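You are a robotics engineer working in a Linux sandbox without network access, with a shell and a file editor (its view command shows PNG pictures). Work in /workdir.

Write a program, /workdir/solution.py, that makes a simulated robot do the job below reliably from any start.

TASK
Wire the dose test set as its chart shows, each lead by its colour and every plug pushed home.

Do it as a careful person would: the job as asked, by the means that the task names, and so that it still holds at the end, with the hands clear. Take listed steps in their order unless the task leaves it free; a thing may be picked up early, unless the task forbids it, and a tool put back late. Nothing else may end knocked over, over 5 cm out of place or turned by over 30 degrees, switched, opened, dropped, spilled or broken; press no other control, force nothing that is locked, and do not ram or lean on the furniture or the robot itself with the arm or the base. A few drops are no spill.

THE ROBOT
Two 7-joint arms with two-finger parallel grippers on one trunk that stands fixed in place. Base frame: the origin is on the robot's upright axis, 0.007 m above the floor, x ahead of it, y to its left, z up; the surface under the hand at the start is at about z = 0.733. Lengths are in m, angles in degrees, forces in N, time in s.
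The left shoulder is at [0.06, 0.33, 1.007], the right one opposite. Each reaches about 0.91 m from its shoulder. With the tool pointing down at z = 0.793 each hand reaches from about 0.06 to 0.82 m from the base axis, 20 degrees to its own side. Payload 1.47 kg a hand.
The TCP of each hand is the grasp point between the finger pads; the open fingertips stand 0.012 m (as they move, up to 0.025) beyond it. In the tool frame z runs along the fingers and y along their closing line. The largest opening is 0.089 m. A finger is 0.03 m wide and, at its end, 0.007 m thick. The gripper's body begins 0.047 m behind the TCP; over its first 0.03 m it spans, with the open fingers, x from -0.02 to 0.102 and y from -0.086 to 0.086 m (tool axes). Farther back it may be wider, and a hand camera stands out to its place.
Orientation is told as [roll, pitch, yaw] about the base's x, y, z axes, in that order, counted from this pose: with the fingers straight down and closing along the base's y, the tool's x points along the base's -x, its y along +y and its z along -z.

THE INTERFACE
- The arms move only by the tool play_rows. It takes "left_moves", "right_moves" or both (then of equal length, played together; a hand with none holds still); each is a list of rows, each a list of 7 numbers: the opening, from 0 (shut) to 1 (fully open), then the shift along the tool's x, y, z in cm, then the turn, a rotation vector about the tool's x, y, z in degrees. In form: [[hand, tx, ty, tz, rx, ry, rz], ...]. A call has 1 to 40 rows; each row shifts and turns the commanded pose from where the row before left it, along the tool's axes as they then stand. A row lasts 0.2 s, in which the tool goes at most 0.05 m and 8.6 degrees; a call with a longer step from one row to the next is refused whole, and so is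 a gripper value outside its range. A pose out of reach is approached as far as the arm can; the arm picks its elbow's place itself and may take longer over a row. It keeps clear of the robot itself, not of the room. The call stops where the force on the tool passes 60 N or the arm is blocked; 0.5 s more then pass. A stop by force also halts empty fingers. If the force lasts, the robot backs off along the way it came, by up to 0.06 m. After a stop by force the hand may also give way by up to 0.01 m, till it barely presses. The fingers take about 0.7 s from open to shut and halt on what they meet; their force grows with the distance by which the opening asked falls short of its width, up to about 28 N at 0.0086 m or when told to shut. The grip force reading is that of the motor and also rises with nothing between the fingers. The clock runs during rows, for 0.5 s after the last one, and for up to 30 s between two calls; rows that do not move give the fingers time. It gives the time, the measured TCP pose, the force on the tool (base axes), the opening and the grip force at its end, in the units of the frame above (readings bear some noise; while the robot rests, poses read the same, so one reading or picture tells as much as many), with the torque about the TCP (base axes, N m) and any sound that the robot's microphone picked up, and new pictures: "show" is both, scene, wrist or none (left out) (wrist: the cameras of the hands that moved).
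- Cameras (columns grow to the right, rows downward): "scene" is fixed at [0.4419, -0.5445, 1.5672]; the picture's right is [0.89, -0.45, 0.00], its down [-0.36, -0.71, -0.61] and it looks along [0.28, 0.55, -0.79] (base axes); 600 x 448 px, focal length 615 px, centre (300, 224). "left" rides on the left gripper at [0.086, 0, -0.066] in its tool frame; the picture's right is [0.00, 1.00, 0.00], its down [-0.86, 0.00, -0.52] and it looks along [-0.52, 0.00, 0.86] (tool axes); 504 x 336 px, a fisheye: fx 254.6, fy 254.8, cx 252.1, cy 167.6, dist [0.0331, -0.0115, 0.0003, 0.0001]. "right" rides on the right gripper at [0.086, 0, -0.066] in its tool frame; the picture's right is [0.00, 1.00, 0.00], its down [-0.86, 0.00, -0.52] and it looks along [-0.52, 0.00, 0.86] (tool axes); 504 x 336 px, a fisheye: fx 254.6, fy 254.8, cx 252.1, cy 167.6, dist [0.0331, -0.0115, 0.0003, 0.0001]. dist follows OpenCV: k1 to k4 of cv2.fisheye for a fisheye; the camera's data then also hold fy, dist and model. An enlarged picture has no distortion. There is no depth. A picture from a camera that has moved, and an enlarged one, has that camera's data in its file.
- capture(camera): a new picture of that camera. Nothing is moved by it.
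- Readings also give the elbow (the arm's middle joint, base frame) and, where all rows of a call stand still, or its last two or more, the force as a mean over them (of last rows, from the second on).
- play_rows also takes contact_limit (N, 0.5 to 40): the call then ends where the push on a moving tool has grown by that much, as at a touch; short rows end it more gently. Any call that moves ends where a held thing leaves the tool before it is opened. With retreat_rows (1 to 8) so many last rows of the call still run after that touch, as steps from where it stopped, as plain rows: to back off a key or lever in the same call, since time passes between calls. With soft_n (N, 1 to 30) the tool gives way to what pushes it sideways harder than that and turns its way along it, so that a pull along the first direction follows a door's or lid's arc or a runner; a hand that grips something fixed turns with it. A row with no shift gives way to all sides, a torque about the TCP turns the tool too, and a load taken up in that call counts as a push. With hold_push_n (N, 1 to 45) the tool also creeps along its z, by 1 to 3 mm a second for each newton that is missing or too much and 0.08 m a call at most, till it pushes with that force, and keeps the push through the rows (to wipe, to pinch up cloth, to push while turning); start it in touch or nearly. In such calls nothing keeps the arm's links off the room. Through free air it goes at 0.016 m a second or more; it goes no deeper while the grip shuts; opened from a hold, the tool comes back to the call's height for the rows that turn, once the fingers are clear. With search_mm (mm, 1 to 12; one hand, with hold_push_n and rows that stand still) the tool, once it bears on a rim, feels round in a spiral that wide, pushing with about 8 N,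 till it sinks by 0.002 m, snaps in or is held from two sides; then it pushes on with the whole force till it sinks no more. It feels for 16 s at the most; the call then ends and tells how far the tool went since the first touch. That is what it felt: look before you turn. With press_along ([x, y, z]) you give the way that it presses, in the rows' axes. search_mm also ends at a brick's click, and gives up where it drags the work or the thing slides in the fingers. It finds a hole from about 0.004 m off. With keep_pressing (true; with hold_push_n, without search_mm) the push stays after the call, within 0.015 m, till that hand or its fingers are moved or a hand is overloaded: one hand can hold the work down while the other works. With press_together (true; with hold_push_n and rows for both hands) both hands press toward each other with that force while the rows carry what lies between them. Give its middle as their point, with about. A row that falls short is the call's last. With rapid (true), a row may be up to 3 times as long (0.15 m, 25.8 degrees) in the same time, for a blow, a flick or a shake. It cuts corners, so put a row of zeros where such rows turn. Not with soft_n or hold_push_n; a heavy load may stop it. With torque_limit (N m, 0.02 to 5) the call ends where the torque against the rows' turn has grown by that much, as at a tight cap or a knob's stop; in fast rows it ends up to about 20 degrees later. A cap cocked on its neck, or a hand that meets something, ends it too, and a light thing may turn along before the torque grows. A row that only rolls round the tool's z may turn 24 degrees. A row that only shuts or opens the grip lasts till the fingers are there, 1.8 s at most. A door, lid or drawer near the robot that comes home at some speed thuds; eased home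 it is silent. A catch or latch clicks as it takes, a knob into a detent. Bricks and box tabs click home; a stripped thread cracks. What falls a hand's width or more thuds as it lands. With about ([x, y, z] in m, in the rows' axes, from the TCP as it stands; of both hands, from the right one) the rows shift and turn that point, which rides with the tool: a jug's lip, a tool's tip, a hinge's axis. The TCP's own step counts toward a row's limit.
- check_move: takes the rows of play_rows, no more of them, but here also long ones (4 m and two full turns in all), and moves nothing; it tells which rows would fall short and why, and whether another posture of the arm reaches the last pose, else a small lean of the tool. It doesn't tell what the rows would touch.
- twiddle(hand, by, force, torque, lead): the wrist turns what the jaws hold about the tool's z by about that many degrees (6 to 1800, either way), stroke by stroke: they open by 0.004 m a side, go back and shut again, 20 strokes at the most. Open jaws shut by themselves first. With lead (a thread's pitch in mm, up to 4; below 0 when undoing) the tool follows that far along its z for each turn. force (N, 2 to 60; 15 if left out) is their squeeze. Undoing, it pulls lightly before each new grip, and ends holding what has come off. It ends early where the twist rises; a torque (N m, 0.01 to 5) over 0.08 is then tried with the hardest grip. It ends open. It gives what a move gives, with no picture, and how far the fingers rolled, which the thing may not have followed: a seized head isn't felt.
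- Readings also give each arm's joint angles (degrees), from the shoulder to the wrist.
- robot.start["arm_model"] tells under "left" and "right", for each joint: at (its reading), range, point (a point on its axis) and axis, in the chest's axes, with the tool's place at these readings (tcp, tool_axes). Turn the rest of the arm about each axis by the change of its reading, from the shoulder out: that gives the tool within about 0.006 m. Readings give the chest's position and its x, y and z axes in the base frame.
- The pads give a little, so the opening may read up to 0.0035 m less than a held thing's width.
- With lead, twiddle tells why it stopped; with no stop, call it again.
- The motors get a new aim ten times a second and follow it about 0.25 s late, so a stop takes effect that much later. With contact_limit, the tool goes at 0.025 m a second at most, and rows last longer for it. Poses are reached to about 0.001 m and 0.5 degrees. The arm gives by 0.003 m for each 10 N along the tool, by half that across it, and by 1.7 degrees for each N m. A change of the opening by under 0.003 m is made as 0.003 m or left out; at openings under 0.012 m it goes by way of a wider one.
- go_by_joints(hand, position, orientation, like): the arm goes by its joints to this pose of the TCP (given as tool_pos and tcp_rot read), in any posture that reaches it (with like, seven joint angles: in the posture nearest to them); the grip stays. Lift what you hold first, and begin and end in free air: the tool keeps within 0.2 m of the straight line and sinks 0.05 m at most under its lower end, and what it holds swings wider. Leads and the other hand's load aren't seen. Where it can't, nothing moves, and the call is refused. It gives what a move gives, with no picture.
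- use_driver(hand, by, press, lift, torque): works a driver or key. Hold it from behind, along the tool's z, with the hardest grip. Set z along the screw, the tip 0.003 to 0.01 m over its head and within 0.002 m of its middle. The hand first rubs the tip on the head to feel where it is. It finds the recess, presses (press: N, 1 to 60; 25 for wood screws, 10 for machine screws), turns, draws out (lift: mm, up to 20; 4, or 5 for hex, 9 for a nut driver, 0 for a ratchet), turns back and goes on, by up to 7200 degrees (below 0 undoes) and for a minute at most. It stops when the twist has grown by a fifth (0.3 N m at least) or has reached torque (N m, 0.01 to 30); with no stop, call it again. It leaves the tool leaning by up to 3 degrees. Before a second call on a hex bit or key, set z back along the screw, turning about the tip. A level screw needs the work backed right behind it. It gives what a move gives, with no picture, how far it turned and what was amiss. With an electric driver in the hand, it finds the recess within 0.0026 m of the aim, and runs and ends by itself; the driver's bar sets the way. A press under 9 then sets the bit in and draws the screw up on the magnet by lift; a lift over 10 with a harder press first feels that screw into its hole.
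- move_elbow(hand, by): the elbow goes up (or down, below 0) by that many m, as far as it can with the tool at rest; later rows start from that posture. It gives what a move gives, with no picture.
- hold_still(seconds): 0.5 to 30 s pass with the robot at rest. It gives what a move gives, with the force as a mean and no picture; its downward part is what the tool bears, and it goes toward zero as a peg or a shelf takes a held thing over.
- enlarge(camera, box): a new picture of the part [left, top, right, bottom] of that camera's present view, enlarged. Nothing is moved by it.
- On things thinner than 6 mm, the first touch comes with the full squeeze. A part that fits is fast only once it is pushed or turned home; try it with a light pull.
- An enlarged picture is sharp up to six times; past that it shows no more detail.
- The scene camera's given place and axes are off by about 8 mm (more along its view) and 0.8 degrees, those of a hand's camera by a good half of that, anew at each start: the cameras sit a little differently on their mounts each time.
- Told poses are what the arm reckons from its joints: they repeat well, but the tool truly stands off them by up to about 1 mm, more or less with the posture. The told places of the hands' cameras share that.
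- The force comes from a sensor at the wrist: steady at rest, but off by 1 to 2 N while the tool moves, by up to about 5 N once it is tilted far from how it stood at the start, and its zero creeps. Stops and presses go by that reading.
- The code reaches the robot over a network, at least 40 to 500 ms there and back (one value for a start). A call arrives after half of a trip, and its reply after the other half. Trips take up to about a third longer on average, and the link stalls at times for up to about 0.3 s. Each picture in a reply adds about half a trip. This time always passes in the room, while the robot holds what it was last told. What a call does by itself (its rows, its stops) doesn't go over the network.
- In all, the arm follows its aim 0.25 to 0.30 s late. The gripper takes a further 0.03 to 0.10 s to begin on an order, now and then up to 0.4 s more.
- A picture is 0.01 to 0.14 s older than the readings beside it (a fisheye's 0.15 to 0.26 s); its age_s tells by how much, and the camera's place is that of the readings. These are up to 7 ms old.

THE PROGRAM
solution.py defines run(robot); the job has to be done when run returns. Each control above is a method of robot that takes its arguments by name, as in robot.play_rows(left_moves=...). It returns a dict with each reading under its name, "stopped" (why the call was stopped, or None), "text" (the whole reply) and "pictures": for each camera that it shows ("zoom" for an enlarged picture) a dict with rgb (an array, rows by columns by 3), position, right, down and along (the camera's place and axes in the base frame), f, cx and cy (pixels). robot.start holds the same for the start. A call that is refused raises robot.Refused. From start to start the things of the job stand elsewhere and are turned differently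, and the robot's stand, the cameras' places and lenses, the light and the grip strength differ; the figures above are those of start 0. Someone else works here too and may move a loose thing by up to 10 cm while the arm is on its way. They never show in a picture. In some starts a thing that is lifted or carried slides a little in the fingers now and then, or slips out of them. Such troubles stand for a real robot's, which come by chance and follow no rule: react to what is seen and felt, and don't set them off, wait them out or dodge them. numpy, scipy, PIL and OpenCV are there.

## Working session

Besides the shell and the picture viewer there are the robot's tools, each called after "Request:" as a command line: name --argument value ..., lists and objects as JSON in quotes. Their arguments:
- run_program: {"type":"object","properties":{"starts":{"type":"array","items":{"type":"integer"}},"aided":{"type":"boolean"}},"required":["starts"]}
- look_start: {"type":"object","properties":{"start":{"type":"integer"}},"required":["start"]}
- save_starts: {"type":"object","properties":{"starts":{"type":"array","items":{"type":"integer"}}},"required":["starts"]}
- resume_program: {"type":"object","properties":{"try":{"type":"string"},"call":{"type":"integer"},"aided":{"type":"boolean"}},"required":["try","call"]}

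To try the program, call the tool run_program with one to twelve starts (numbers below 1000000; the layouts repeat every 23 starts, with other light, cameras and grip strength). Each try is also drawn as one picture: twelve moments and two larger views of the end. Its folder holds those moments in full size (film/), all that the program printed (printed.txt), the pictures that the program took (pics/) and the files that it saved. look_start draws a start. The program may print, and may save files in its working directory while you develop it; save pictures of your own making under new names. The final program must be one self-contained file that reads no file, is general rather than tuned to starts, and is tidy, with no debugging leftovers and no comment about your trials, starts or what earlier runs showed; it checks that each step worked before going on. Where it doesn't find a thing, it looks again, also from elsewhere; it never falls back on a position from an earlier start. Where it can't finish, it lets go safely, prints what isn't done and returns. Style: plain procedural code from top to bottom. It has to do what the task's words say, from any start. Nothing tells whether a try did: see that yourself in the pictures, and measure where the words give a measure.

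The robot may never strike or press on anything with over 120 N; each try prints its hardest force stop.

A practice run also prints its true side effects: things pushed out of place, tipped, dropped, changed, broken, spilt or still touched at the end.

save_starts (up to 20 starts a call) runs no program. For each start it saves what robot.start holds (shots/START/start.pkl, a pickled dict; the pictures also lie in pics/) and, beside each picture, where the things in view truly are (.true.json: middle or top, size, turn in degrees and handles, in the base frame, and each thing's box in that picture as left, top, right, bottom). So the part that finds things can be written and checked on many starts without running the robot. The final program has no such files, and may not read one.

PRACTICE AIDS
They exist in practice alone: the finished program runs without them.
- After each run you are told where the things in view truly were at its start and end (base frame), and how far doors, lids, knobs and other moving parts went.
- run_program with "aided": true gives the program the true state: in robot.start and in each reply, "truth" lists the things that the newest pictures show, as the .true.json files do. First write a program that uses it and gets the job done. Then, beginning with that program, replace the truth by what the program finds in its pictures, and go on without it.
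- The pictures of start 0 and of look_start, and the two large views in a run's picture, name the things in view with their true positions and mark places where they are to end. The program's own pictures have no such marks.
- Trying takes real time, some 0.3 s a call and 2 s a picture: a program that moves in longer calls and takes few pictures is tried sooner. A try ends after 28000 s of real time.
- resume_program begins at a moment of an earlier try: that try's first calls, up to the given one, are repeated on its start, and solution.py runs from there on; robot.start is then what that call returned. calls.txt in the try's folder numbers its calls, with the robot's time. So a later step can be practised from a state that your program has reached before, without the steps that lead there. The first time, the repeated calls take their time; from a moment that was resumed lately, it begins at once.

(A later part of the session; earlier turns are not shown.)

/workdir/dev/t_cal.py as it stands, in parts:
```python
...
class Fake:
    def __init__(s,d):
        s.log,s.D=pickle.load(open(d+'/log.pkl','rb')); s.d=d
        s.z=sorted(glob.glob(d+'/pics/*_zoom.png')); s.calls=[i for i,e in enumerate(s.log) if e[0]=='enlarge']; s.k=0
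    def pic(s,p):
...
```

Request:
run_program --starts '[300,301,302,303,304,305,306,307,308,309,310,311]'

```text
start 300: the program ran to its end; ended at 1173 s after 573 calls; force stops 0; side effects: none; picture: runs/031_start300/film.png
truly, at the start (base frame, m): blue test lead middle [0.593, -0.079, 0.75]; blue plug middle [0.635, 0.12, 0.754], turned -58.0 degrees; blue plug middle [0.612, -0.301, 0.754], turned -177.0 degrees; red test lead middle [0.546, -0.072, 0.75]; red plug middle [0.54, 0.145, 0.754], turned 10.0 degrees; red plug middle [0.563, -0.285, 0.754], turned -159.0 degrees; white test lead middle [0.519, -0.068, 0.752]; white plug middle [0.478, 0.116, 0.753], turned 49.0 degrees; white plug middle [0.51, -0.264, 0.753], turned -134.0 degrees; yellow test lead middle [0.466, -0.081, 0.75]; yellow plug middle [0.445, 0.138, 0.754], turned 3.0 degrees; yellow plug middle [0.472, -0.301, 0.754], turned -177.0 degrees; dose test set middle [0.586, -0.074, 0.788], turned -87.0 degrees
truly, at the end (base frame, m): blue test lead middle [0.552, 0.021, 0.765]; blue plug middle [0.641, 0.172, 0.789], turned -86.0 degrees; blue plug middle [0.656, -0.089, 0.789], turned -87.0 degrees; red test lead middle [0.575, -0.158, 0.771]; red plug middle [0.642, -0.015, 0.789], turned -85.0 degrees; red plug middle [0.66, -0.313, 0.788], turned -88.0 degrees; white test lead middle [0.539, -0.043, 0.766]; white plug middle [0.636, 0.073, 0.789], turned -87.0 degrees; white plug middle [0.648, -0.128, 0.788], turned -84.0 degrees; yellow test lead middle [0.54, -0.15, 0.767]; yellow plug middle [0.646, -0.052, 0.789], turned -87.0 degrees; yellow plug middle [0.656, -0.214, 0.789], turned -86.0 degrees; dose test set middle [0.586, -0.074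, 0.788], turned -87.0 degrees
All eight plugs are home.

start 301: the program ran to its end; ended at 1124 s after 609 calls; force stops 1, the hardest at 60 N; side effects: none; picture: runs/031_start301/film.png
truly, at the start (base frame, m): blue test lead middle [0.58, -0.055, 0.757]; blue plug middle [0.595, 0.156, 0.76], turned 6.0 degrees; blue plug middle [0.539, -0.256, 0.76], turned 148.0 degrees; red test lead middle [0.547, -0.018, 0.756]; red plug middle [0.536, 0.14, 0.76], turned 34.0 degrees; red plug middle [0.497, -0.188, 0.76], turned -177.0 degrees; white test lead middle [0.468, -0.025, 0.756]; white plug middle [0.481, 0.153, 0.759], turned -4.0 degrees; white plug middle [0.45, -0.201, 0.759], turned -168.0 degrees; yellow test lead middle [0.435, -0.038, 0.756]; yellow plug middle [0.427, 0.148, 0.76], turned 13.0 degrees; yellow plug middle [0.409, -0.228, 0.76], turned 173.0 degrees; dose test set middle [0.548, -0.046, 0.792], turned -94.0 degrees
truly, at the end (base frame, m): blue test lead middle [0.537, 0.028, 0.771]; blue plug middle [0.627, 0.176, 0.793], turned -93.0 degrees; blue plug middle [0.612, -0.068, 0.793], turned -93.0 degrees; red test lead middle [0.544, -0.116, 0.783]; red plug middle [0.606, 0.004, 0.792], turned -95.0 degrees; red plug middle [0.589, -0.275, 0.793], turned -97.0 degrees; white test lead middle [0.508, -0.032, 0.773]; white plug middle [0.611, 0.085, 0.793], turned -94.0 degrees; white plug middle [0.599, -0.102, 0.792], turned -93.0 degrees; yellow test lead middle [0.498, -0.132, 0.774]; yellow plug middle [0.606, -0.032, 0.793], turned -94.0 degrees; yellow plug middle [0.597, -0.183, 0.793], turned -93.0 degrees; dose test set middle [0.548, -0.046, 0.792], turned -94.0 degrees
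All eight plugs are home.

start 302: the program ran to its end; ended at 1331 s after 597 calls; force stops 0; side effects: none; picture: runs/031_start302/film.png
truly, at the start (base frame, m): blue test lead middle [0.625, -0.09, 0.758]; blue plug middle [0.637, 0.098, 0.762], turned 15.0 degrees; blue plug middle [0.67, -0.258, 0.762], turned -141.0 degrees; red test lead middle [0.577, -0.09, 0.758]; red plug middle [0.589, 0.095, 0.762], turned 21.0 degrees; red plug middle [0.59, -0.268, 0.762], turned -162.0 degrees; white test lead middle [0.542, -0.068, 0.759]; white plug middle [0.54, 0.102, 0.761], turned -50.0 degrees; white plug middle [0.511, -0.264, 0.761], turned 171.0 degrees; yellow test lead middle [0.503, -0.085, 0.758]; yellow plug middle [0.486, 0.12, 0.762], turned 2.0 degrees; yellow plug middle [0.488, -0.296, 0.762], turned 176.0 degrees; dose test set middle [0.608, -0.087, 0.794], turned -90.0 degrees
truly, at the end (base frame, m): blue test lead middle [0.591, -0.01, 0.777]; blue plug middle [0.671, 0.143, 0.795], turned -89.0 degrees; blue plug middle [0.673, -0.105, 0.795], turned -89.0 degrees; red test lead middle [0.596, -0.152, 0.774]; red plug middle [0.663, -0.034, 0.795], turned -89.0 degrees; red plug middle [0.665, -0.317, 0.795], turned -92.0 degrees; white test lead middle [0.566, -0.073, 0.773]; white plug middle [0.662, 0.049, 0.795], turned -89.0 degrees; white plug middle [0.663, -0.141, 0.794], turned -88.0 degrees; yellow test lead middle [0.568, -0.178, 0.777]; yellow plug middle [0.665, -0.069, 0.795], turned -90.0 degrees; yellow plug middle [0.666, -0.223, 0.795], turned -89.0 degrees; dose test set middle [0.607, -0.088, 0.794], turned -90.0 degrees
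All eight plugs are home.

start 303: the program ran to its end; ended at 1070 s after 542 calls; force stops 0; side effects: none; picture: runs/031_start303/film.png
truly, at the start (base frame, m): blue test lead middle [0.615, -0.141, 0.751]; blue plug middle [0.654, 0.053, 0.753], turned 38.0 degrees; blue plug middle [0.611, -0.336, 0.753], turned 171.0 degrees; red test lead middle [0.578, -0.126, 0.749]; red plug middle [0.577, 0.063, 0.753], turned 16.0 degrees; red plug middle [0.567, -0.316, 0.753], turned -168.0 degrees; white test lead middle [0.528, -0.147, 0.749]; white plug middle [0.53, 0.06, 0.752], turned 0.0 degrees; white plug middle [0.508, -0.342, 0.752], turned -180.0 degrees; yellow test lead middle [0.488, -0.167, 0.75]; yellow plug middle [0.507, 0.022, 0.753], turned 0.0 degrees; yellow plug middle [0.484, -0.348, 0.753], turned -143.0 degrees; dose test set middle [0.61, -0.156, 0.786], turned -90.0 degrees
truly, at the end (base frame, m): blue test lead middle [0.601, -0.068, 0.763]; blue plug middle [0.679, 0.084, 0.787], turned -90.0 degrees; blue plug middle [0.679, -0.176, 0.787], turned -90.0 degrees; red test lead middle [0.599, -0.23, 0.768]; red plug middle [0.669, -0.101, 0.787], turned -88.0 degrees; red plug middle [0.668, -0.397, 0.787], turned -93.0 degrees; white test lead middle [0.566, -0.12, 0.764]; white plug middle [0.669, -0.014, 0.787], turned -90.0 degrees; white plug middle [0.668, -0.213, 0.787], turned -89.0 degrees; yellow test lead middle [0.562, -0.23, 0.766]; yellow plug middle [0.671, -0.138, 0.787], turned -90.0 degrees; yellow plug middle [0.67, -0.299, 0.787], turned -90.0 degrees; dose test set middle [0.61, -0.157, 0.786], turned -90.0 degrees
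All eight plugs are home.

start 304: the program ran to its end; ended at 1252 s after 603 calls; force stops 0; side effects: none; picture: runs/031_start304/film.png
truly, at the start (base frame, m): blue test lead middle [0.642, 0.071, 0.75]; blue plug middle [0.697, 0.247, 0.754], turned -61.0 degrees; blue plug middle [0.652, -0.127, 0.754], turned -178.0 degrees; red test lead middle [0.581, 0.083, 0.753]; red plug middle [0.606, 0.27, 0.754], turned 2.0 degrees; red plug middle [0.618, -0.072, 0.754], turned -155.0 degrees; white test lead middle [0.569, 0.058, 0.75]; white plug middle [0.543, 0.244, 0.753], turned 9.0 degrees; white plug middle [0.575, -0.138, 0.753], turned -178.0 degrees; yellow test lead middle [0.557, 0.061, 0.751]; yellow plug middle [0.512, 0.232, 0.754], turned 32.0 degrees; yellow plug middle [0.558, -0.129, 0.754], turned 176.0 degrees; dose test set middle [0.645, 0.068, 0.785], turned -88.0 degrees
truly, at the end (base frame, m): blue test lead middle [0.61, 0.154, 0.765]; blue plug middle [0.702, 0.296, 0.786], turned -88.0 degrees; blue plug middle [0.71, 0.052, 0.786], turned -88.0 degrees; red test lead middle [0.623, -0.021, 0.77]; red plug middle [0.698, 0.122, 0.785], turned -88.0 degrees; red plug middle [0.707, -0.157, 0.786], turned -91.0 degrees; white test lead middle [0.602, 0.083, 0.766]; white plug middle [0.695, 0.204, 0.786], turned -89.0 degrees; white plug middle [0.701, 0.017, 0.786], turned -88.0 degrees; yellow test lead middle [0.639, 0.05, 0.78]; yellow plug middle [0.701, 0.087, 0.787], turned -88.0 degrees; yellow plug middle [0.706, -0.064, 0.786], turned 91.0 degrees; dose test set middle [0.645, 0.068, 0.785], turned -88.0 degrees
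All eight plugs are home.

start 305: the program ran to its end; ended at 1050 s after 570 calls; force stops 0; side effects: none; picture: runs/031_start305/film.png
truly, at the start (base frame, m): blue test lead middle [0.625, 0.144, 0.744]; blue plug middle [0.606, 0.357, 0.749], turned 8.0 degrees; blue plug middle [0.676, -0.053, 0.749], turned -172.0 degrees; red test lead middle [0.584, 0.148, 0.744]; red plug middle [0.559, 0.331, 0.749], turned -36.0 degrees; red plug middle [0.581, -0.047, 0.749], turned 146.0 degrees; white test lead middle [0.526, 0.128, 0.744]; white plug middle [0.515, 0.338, 0.748], turned 4.0 degrees; white plug middle [0.531, -0.081, 0.748], turned 176.0 degrees; yellow test lead middle [0.51, 0.117, 0.744]; yellow plug middle [0.457, 0.305, 0.749], turned 50.0 degrees; yellow plug middle [0.503, -0.098, 0.749], turned -177.0 degrees; dose test set middle [0.612, 0.13, 0.782], turned -86.0 degrees
truly, at the end (base frame, m): blue test lead middle [0.589, 0.214, 0.767]; blue plug middle [0.662, 0.375, 0.783], turned -86.0 degrees; blue plug middle [0.682, 0.116, 0.783], turned -85.0 degrees; red test lead middle [0.603, 0.053, 0.761]; red plug middle [0.666, 0.189, 0.782], turned -83.0 degrees; red plug middle [0.689, -0.105, 0.783], turned -87.0 degrees; white test lead middle [0.566, 0.155, 0.76]; white plug middle [0.659, 0.276, 0.783], turned -86.0 degrees; white plug middle [0.675, 0.078, 0.782], turned -85.0 degrees; yellow test lead middle [0.577, 0.042, 0.766]; yellow plug middle [0.672, 0.153, 0.783], turned -86.0 degrees; yellow plug middle [0.684, -0.007, 0.783], turned -86.0 degrees; dose test set middle [0.612, 0.13, 0.782], turned -86.0 degrees
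All eight plugs are home.

start 306: the program ran to its end; ended at 1048 s after 594 calls; force stops 0; side effects: none; picture: runs/031_start306/film.png
truly, at the start (base frame, m): blue test lead middle [0.59, -0.068, 0.751]; blue plug middle [0.608, 0.14, 0.755], turned 11.0 degrees; blue plug middle [0.567, -0.262, 0.755], turned 151.0 degrees; red test lead middle [0.532, -0.057, 0.751]; red plug middle [0.535, 0.148, 0.755], turned -2.0 degrees; red plug middle [0.517, -0.262, 0.755], turned 177.0 degrees; white test lead middle [0.481, -0.057, 0.751]; white plug middle [0.491, 0.149, 0.754], turned -3.0 degrees; white plug middle [0.488, -0.246, 0.754], turned 148.0 degrees; yellow test lead middle [0.458, -0.047, 0.754]; yellow plug middle [0.435, 0.109, 0.755], turned 32.0 degrees; yellow plug middle [0.451, -0.218, 0.755], turned -157.0 degrees; dose test set middle [0.559, -0.059, 0.787], turned -93.0 degrees
truly, at the end (base frame, m): blue test lead middle [0.548, 0.015, 0.77]; blue plug middle [0.635, 0.169, 0.788], turned -92.0 degrees; blue plug middle [0.627, -0.077, 0.788], turned -92.0 degrees; red test lead middle [0.544, -0.124, 0.766]; red plug middle [0.619, -0.006, 0.787], turned -91.0 degrees; red plug middle [0.611, -0.287, 0.788], turned -94.0 degrees; white test lead middle [0.523, -0.046, 0.767]; white plug middle [0.622, 0.076, 0.787], turned -91.0 degrees; white plug middle [0.616, -0.112, 0.787], turned -93.0 degrees; yellow test lead middle [0.516, -0.145, 0.768]; yellow plug middle [0.621, -0.041, 0.788], turned -92.0 degrees; yellow plug middle [0.616, -0.195, 0.788], turned -91.0 degrees; dose test set middle [0.562, -0.058, 0.787], turned -92.0 degrees
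All eight plugs are home.

start 307: the program ran to its end; ended at 1196 s after 617 calls; force stops 0; side effects: none; picture: runs/031_start307/film.png
truly, at the start (base frame, m): blue test lead middle [0.56, 0.059, 0.743]; blue plug middle [0.538, 0.279, 0.748], turned -9.0 degrees; blue plug middle [0.613, -0.133, 0.748], turned -108.0 degrees; red test lead middle [0.535, 0.054, 0.743]; red plug middle [0.495, 0.26, 0.748], turned 3.0 degrees; red plug middle [0.524, -0.159, 0.748], turned 176.0 degrees; white test lead middle [0.483, 0.055, 0.743]; white plug middle [0.445, 0.263, 0.747], turned 4.0 degrees; white plug middle [0.477, -0.16, 0.747], turned 180.0 degrees; yellow test lead middle [0.461, 0.064, 0.744]; yellow plug middle [0.419, 0.279, 0.748], turned 9.0 degrees; yellow plug middle [0.437, -0.134, 0.748], turned 128.0 degrees; dose test set middle [0.553, 0.06, 0.781], turned -88.0 degrees
truly, at the end (base frame, m): blue test lead middle [0.515, 0.164, 0.759]; blue plug middle [0.615, 0.305, 0.782], turned -88.0 degrees; blue plug middle [0.622, 0.043, 0.782], turned -88.0 degrees; red test lead middle [0.534, -0.025, 0.758]; red plug middle [0.61, 0.118, 0.782], turned -87.0 degrees; red plug middle [0.618, -0.181, 0.782], turned -88.0 degrees; white test lead middle [0.507, 0.09, 0.759]; white plug middle [0.607, 0.206, 0.782], turned -88.0 degrees; white plug middle [0.613, 0.005, 0.782], turned -88.0 degrees; yellow test lead middle [0.513, -0.008, 0.768]; yellow plug middle [0.613, 0.081, 0.782], turned -88.0 degrees; yellow plug middle [0.618, -0.082, 0.782], turned -88.0 degrees; dose test set middle [0.552, 0.06, 0.781], turned -88.0 degrees
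All eight plugs are home.

start 308: the program ran to its end; ended at 1019 s after 553 calls; force stops 0; side effects: none; picture: runs/031_start308/film.png
truly, at the start (base frame, m): blue test lead middle [0.556, 0.042, 0.754]; blue plug middle [0.569, 0.264, 0.758], turned -7.0 degrees; blue plug middle [0.586, -0.174, 0.758], turned -179.0 degrees; red test lead middle [0.53, 0.051, 0.754]; red plug middle [0.52, 0.263, 0.758], turned 5.0 degrees; red plug middle [0.545, -0.159, 0.758], turned 177.0 degrees; white test lead middle [0.476, 0.044, 0.755]; white plug middle [0.407, 0.24, 0.757], turned 16.0 degrees; white plug middle [0.494, -0.168, 0.757], turned -179.0 degrees; yellow test lead middle [0.43, 0.061, 0.754]; yellow plug middle [0.428, 0.261, 0.758], turned 6.0 degrees; yellow plug middle [0.427, -0.139, 0.758], turned -177.0 degrees; dose test set middle [0.564, 0.05, 0.791], turned -87.0 degrees
truly, at the end (base frame, m): blue test lead middle [0.544, 0.132, 0.776]; blue plug middle [0.62, 0.292, 0.792], turned -87.0 degrees; blue plug middle [0.632, 0.034, 0.792], turned -87.0 degrees; red test lead middle [0.554, -0.022, 0.77]; red plug middle [0.619, 0.108, 0.792], turned -86.0 degrees; red plug middle [0.633, -0.186, 0.792], turned -89.0 degrees; white test lead middle [0.517, 0.076, 0.77]; white plug middle [0.615, 0.194, 0.792], turned -87.0 degrees; white plug middle [0.624, -0.003, 0.792], turned -87.0 degrees; yellow test lead middle [0.519, -0.027, 0.777]; yellow plug middle [0.623, 0.071, 0.792], turned -87.0 degrees; yellow plug middle [0.63, -0.089, 0.792], turned -87.0 degrees; dose test set middle [0.563, 0.05, 0.791], turned -87.0 degrees
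All eight plugs are home.

start 309: the program ran to its end; ended at 1288 s after 585 calls; force stops 0; side effects: none; picture: runs/031_start309/film.png
truly, at the start (base frame, m): blue test lead middle [0.566, 0.1, 0.746]; blue plug middle [0.531, 0.309, 0.75], turned 8.0 degrees; blue plug middle [0.626, -0.093, 0.75], turned -161.0 degrees; red test lead middle [0.53, 0.095, 0.746]; red plug middle [0.506, 0.278, 0.75], turned 34.0 degrees; red plug middle [0.55, -0.084, 0.75], turned -145.0 degrees; white test lead middle [0.483, 0.071, 0.746]; white plug middle [0.459, 0.265, 0.749], turned 14.0 degrees; white plug middle [0.521, -0.11, 0.749], turned -167.0 degrees; yellow test lead middle [0.462, 0.078, 0.746]; yellow plug middle [0.425, 0.264, 0.75], turned 20.0 degrees; yellow plug middle [0.47, -0.111, 0.75], turned 170.0 degrees; dose test set middle [0.55, 0.094, 0.782], turned -82.0 degrees
truly, at the end (base frame, m): blue test lead middle [0.536, 0.169, 0.769]; blue plug middle [0.582, 0.33, 0.783], turned -82.0 degrees; blue plug middle [0.617, 0.086, 0.783], turned -82.0 degrees; red test lead middle [0.547, 0.005, 0.759]; red plug middle [0.598, 0.155, 0.782], turned -83.0 degrees; red plug middle [0.637, -0.124, 0.783], turned -83.0 degrees; white test lead middle [0.505, 0.106, 0.76]; white plug middle [0.586, 0.236, 0.782], turned -83.0 degrees; white plug middle [0.612, 0.049, 0.782], turned -82.0 degrees; yellow test lead middle [0.523, 0.008, 0.769]; yellow plug middle [0.605, 0.12, 0.783], turned -82.0 degrees; yellow plug middle [0.626, -0.032, 0.783], turned -82.0 degrees; dose test set middle [0.55, 0.094, 0.782], turned -82.0 degrees
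All eight plugs are home.

start 310: the program ran to its end; ended at 1062 s after 557 calls; force stops 0; side effects: none; picture: runs/031_start310/film.png
truly, at the start (base frame, m): blue test lead middle [0.657, 0.178, 0.746]; blue plug middle [0.631, 0.377, 0.749], turned 7.0 degrees; blue plug middle [0.671, -0.024, 0.749], turned -167.0 degrees; red test lead middle [0.651, 0.177, 0.747]; red plug middle [0.605, 0.35, 0.749], turned 31.0 degrees; red plug middle [0.617, -0.016, 0.749], turned 162.0 degrees; white test lead middle [0.567, 0.148, 0.745]; white plug middle [0.54, 0.33, 0.748], turned 3.0 degrees; white plug middle [0.584, -0.03, 0.748], turned -126.0 degrees; yellow test lead middle [0.526, 0.153, 0.745]; yellow plug middle [0.502, 0.357, 0.749], turned 5.0 degrees; yellow plug middle [0.541, -0.054, 0.749], turned -174.0 degrees
truly, at the end (base frame, m): blue test lead middle [0.629, 0.239, 0.758]; blue plug middle [0.683, 0.395, 0.781], turned 96.0 degrees; blue plug middle [0.706, 0.152, 0.782], turned -85.0 degrees; red test lead middle [0.641, 0.085, 0.766]; red plug middle [0.69, 0.221, 0.782], turned -85.0 degrees; red plug middle [0.716, -0.058, 0.781], turned -86.0 degrees; white test lead middle [0.605, 0.17, 0.757]; white plug middle [0.682, 0.302, 0.782], turned -86.0 degrees; white plug middle [0.7, 0.115, 0.782], turned -83.0 degrees; yellow test lead middle [0.606, 0.072, 0.764]; yellow plug middle [0.695, 0.186, 0.782], turned -85.0 degrees; yellow plug middle [0.71, 0.034, 0.782], turned -84.0 degrees; dose test set middle [0.64, 0.163, 0.781], turned -85.0 degrees
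All eight plugs are home.

start 311: the program ran to its end; ended at 972 s after 531 calls; force stops 0; side effects: none; picture: runs/031_start311/film.png
truly, at the start (base frame, m): blue test lead middle [0.554, 0.071, 0.75]; blue plug middle [0.55, 0.278, 0.754], turned -13.0 degrees; blue plug middle [0.616, -0.113, 0.754], turned -142.0 degrees; red test lead middle [0.514, 0.075, 0.75]; red plug middle [0.519, 0.279, 0.754], turned 1.0 degrees; red plug middle [0.56, -0.107, 0.754], turned -172.0 degrees; white test lead middle [0.466, 0.052, 0.751]; white plug middle [0.481, 0.25, 0.753], turned 30.0 degrees; white plug middle [0.495, -0.122, 0.753], turned -121.0 degrees; yellow test lead middle [0.454, 0.048, 0.75]; yellow plug middle [0.419, 0.231, 0.754], turned 43.0 degrees; yellow plug middle [0.453, -0.155, 0.754], turned -177.0 degrees; dose test set middle [0.565, 0.068, 0.787], turned -87.0 degrees
truly, at the end (base frame, m): blue test lead middle [0.529, 0.161, 0.765]; blue plug middle [0.619, 0.309, 0.788], turned -87.0 degrees; blue plug middle [0.634, 0.053, 0.788], turned -87.0 degrees; red test lead middle [0.553, -0.016, 0.767]; red plug middle [0.62, 0.126, 0.788], turned -85.0 degrees; red plug middle [0.636, -0.166, 0.788], turned -88.0 degrees; white test lead middle [0.517, 0.096, 0.764]; white plug middle [0.615, 0.212, 0.788], turned -87.0 degrees; white plug middle [0.626, 0.016, 0.787], turned -86.0 degrees; yellow test lead middle [0.526, -0.021, 0.768]; yellow plug middle [0.624, 0.09, 0.788], turned -87.0 degrees; yellow plug middle [0.633, -0.07, 0.788], turned -86.0 degrees; dose test set middle [0.565, 0.068, 0.787], turned -87.0 degrees
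All eight plugs are home.
```

```bash
cd /workdir; ls runs/031_start301 runs/031_start301/film | head -30 | tr '\n' ' '; ls runs/031_start301/pics | tail -4; grep -n -i "passed its\|force stop\| 60 N" runs/031_start301/calls.txt | cut -c1-300; sed -n '100,103p' runs/031_start301/calls.txt | cut -c1-250; for r in runs/031*; do echo -n "$(grep -c snap $r/calls.txt)/$(grep -c -i 'thud\|crack\|left the' $r/calls.txt) "; done
```

```text
runs/031_start301: calls.txt film film.png pics printed.txt solution.py  runs/031_start301/film: 00_0s.png 01_35s.png 02_70s.png 03_131s.png 04_190s.png 05_265s.png 06_367s.png 07_511s.png 08_665s.png 09_824s.png 10_966s.png 11_1124s.png 665_zoom.json
665_zoom.png
666_zoom.json
666_zoom.png
100 184.0 s play_rows
101 185.9 s play_rows
102 189.8 s play_rows
103 191.7 s play_rows
0/0 0/0 0/0 0/0 0/0 0/0 0/0 0/0 0/0 0/0 0/0 0/0 
```

View /workdir/runs/031_start301/film.png

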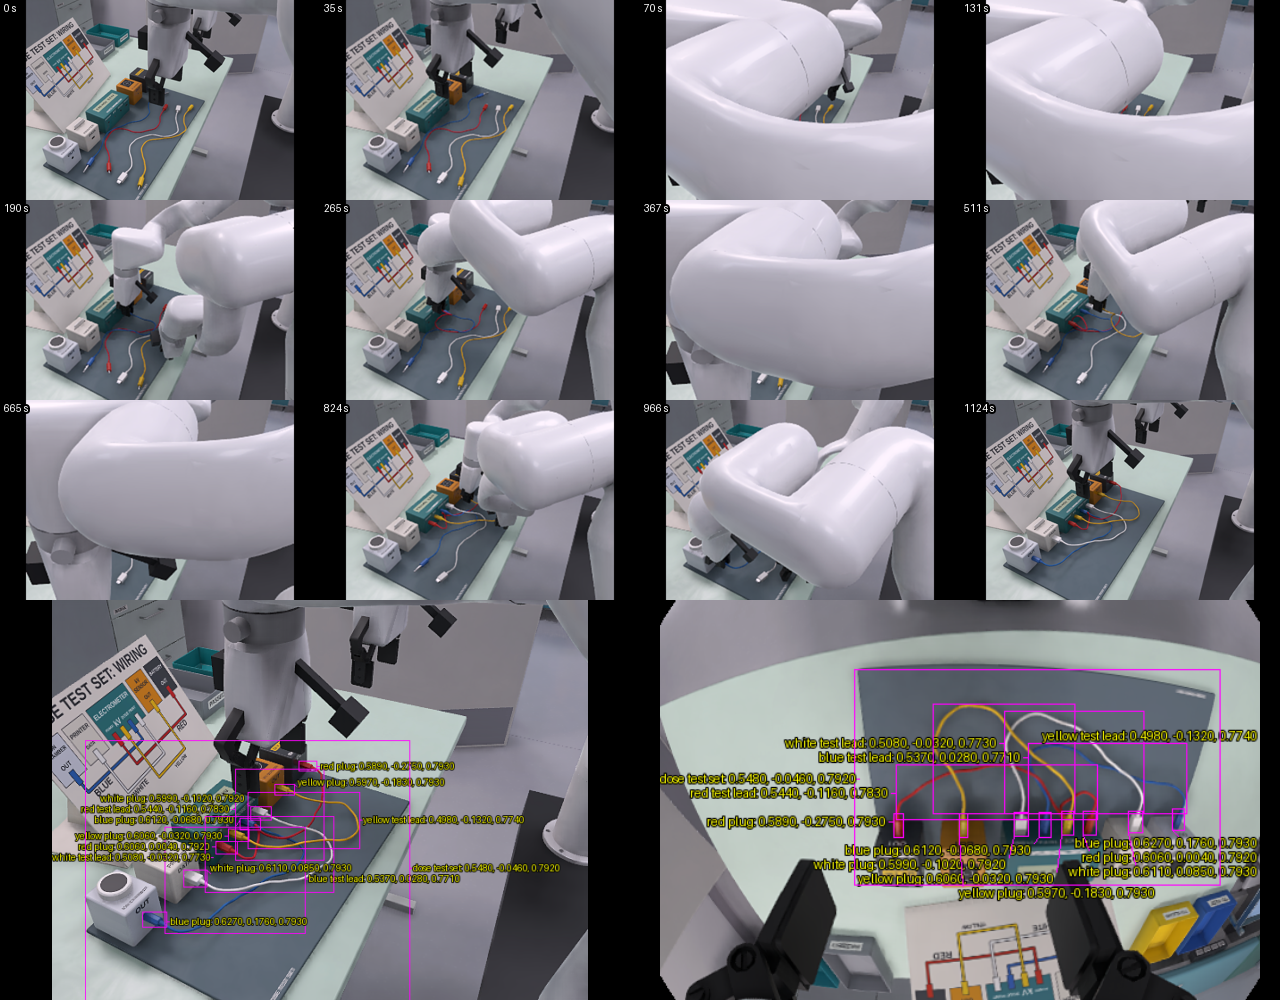

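```bash
cd /workdir && cat > dev/ends.py <<'E'
import sys,glob,cv2,numpy as np
rows=[]
for r in sys.argv[1:]:
    fs=sorted(glob.glob(r+'/pics/*_zoom.png'),key=lambda f:int(f.split('/')[-1].split('_')[0]))[-8:]
    row=[]
    for f in fs:
        a=cv2.imread(f); h,w=a.shape[:2]
        row.append(cv2.resize(a[int(.30*h):int(.72*h),int(.24*w):int(.76*w)],(156,126),interpolation=cv2.INTER_AREA))
    row=np.hstack(row); cv2.putText(row,r.split('start')[1],(2,14),0,0.5,(255,0,255),1); rows.append(row)
cv2.imwrite('view/ends.png',np.vstack(rows))
E
python3 dev/ends.py runs/031*
```

```text
(no output)
```

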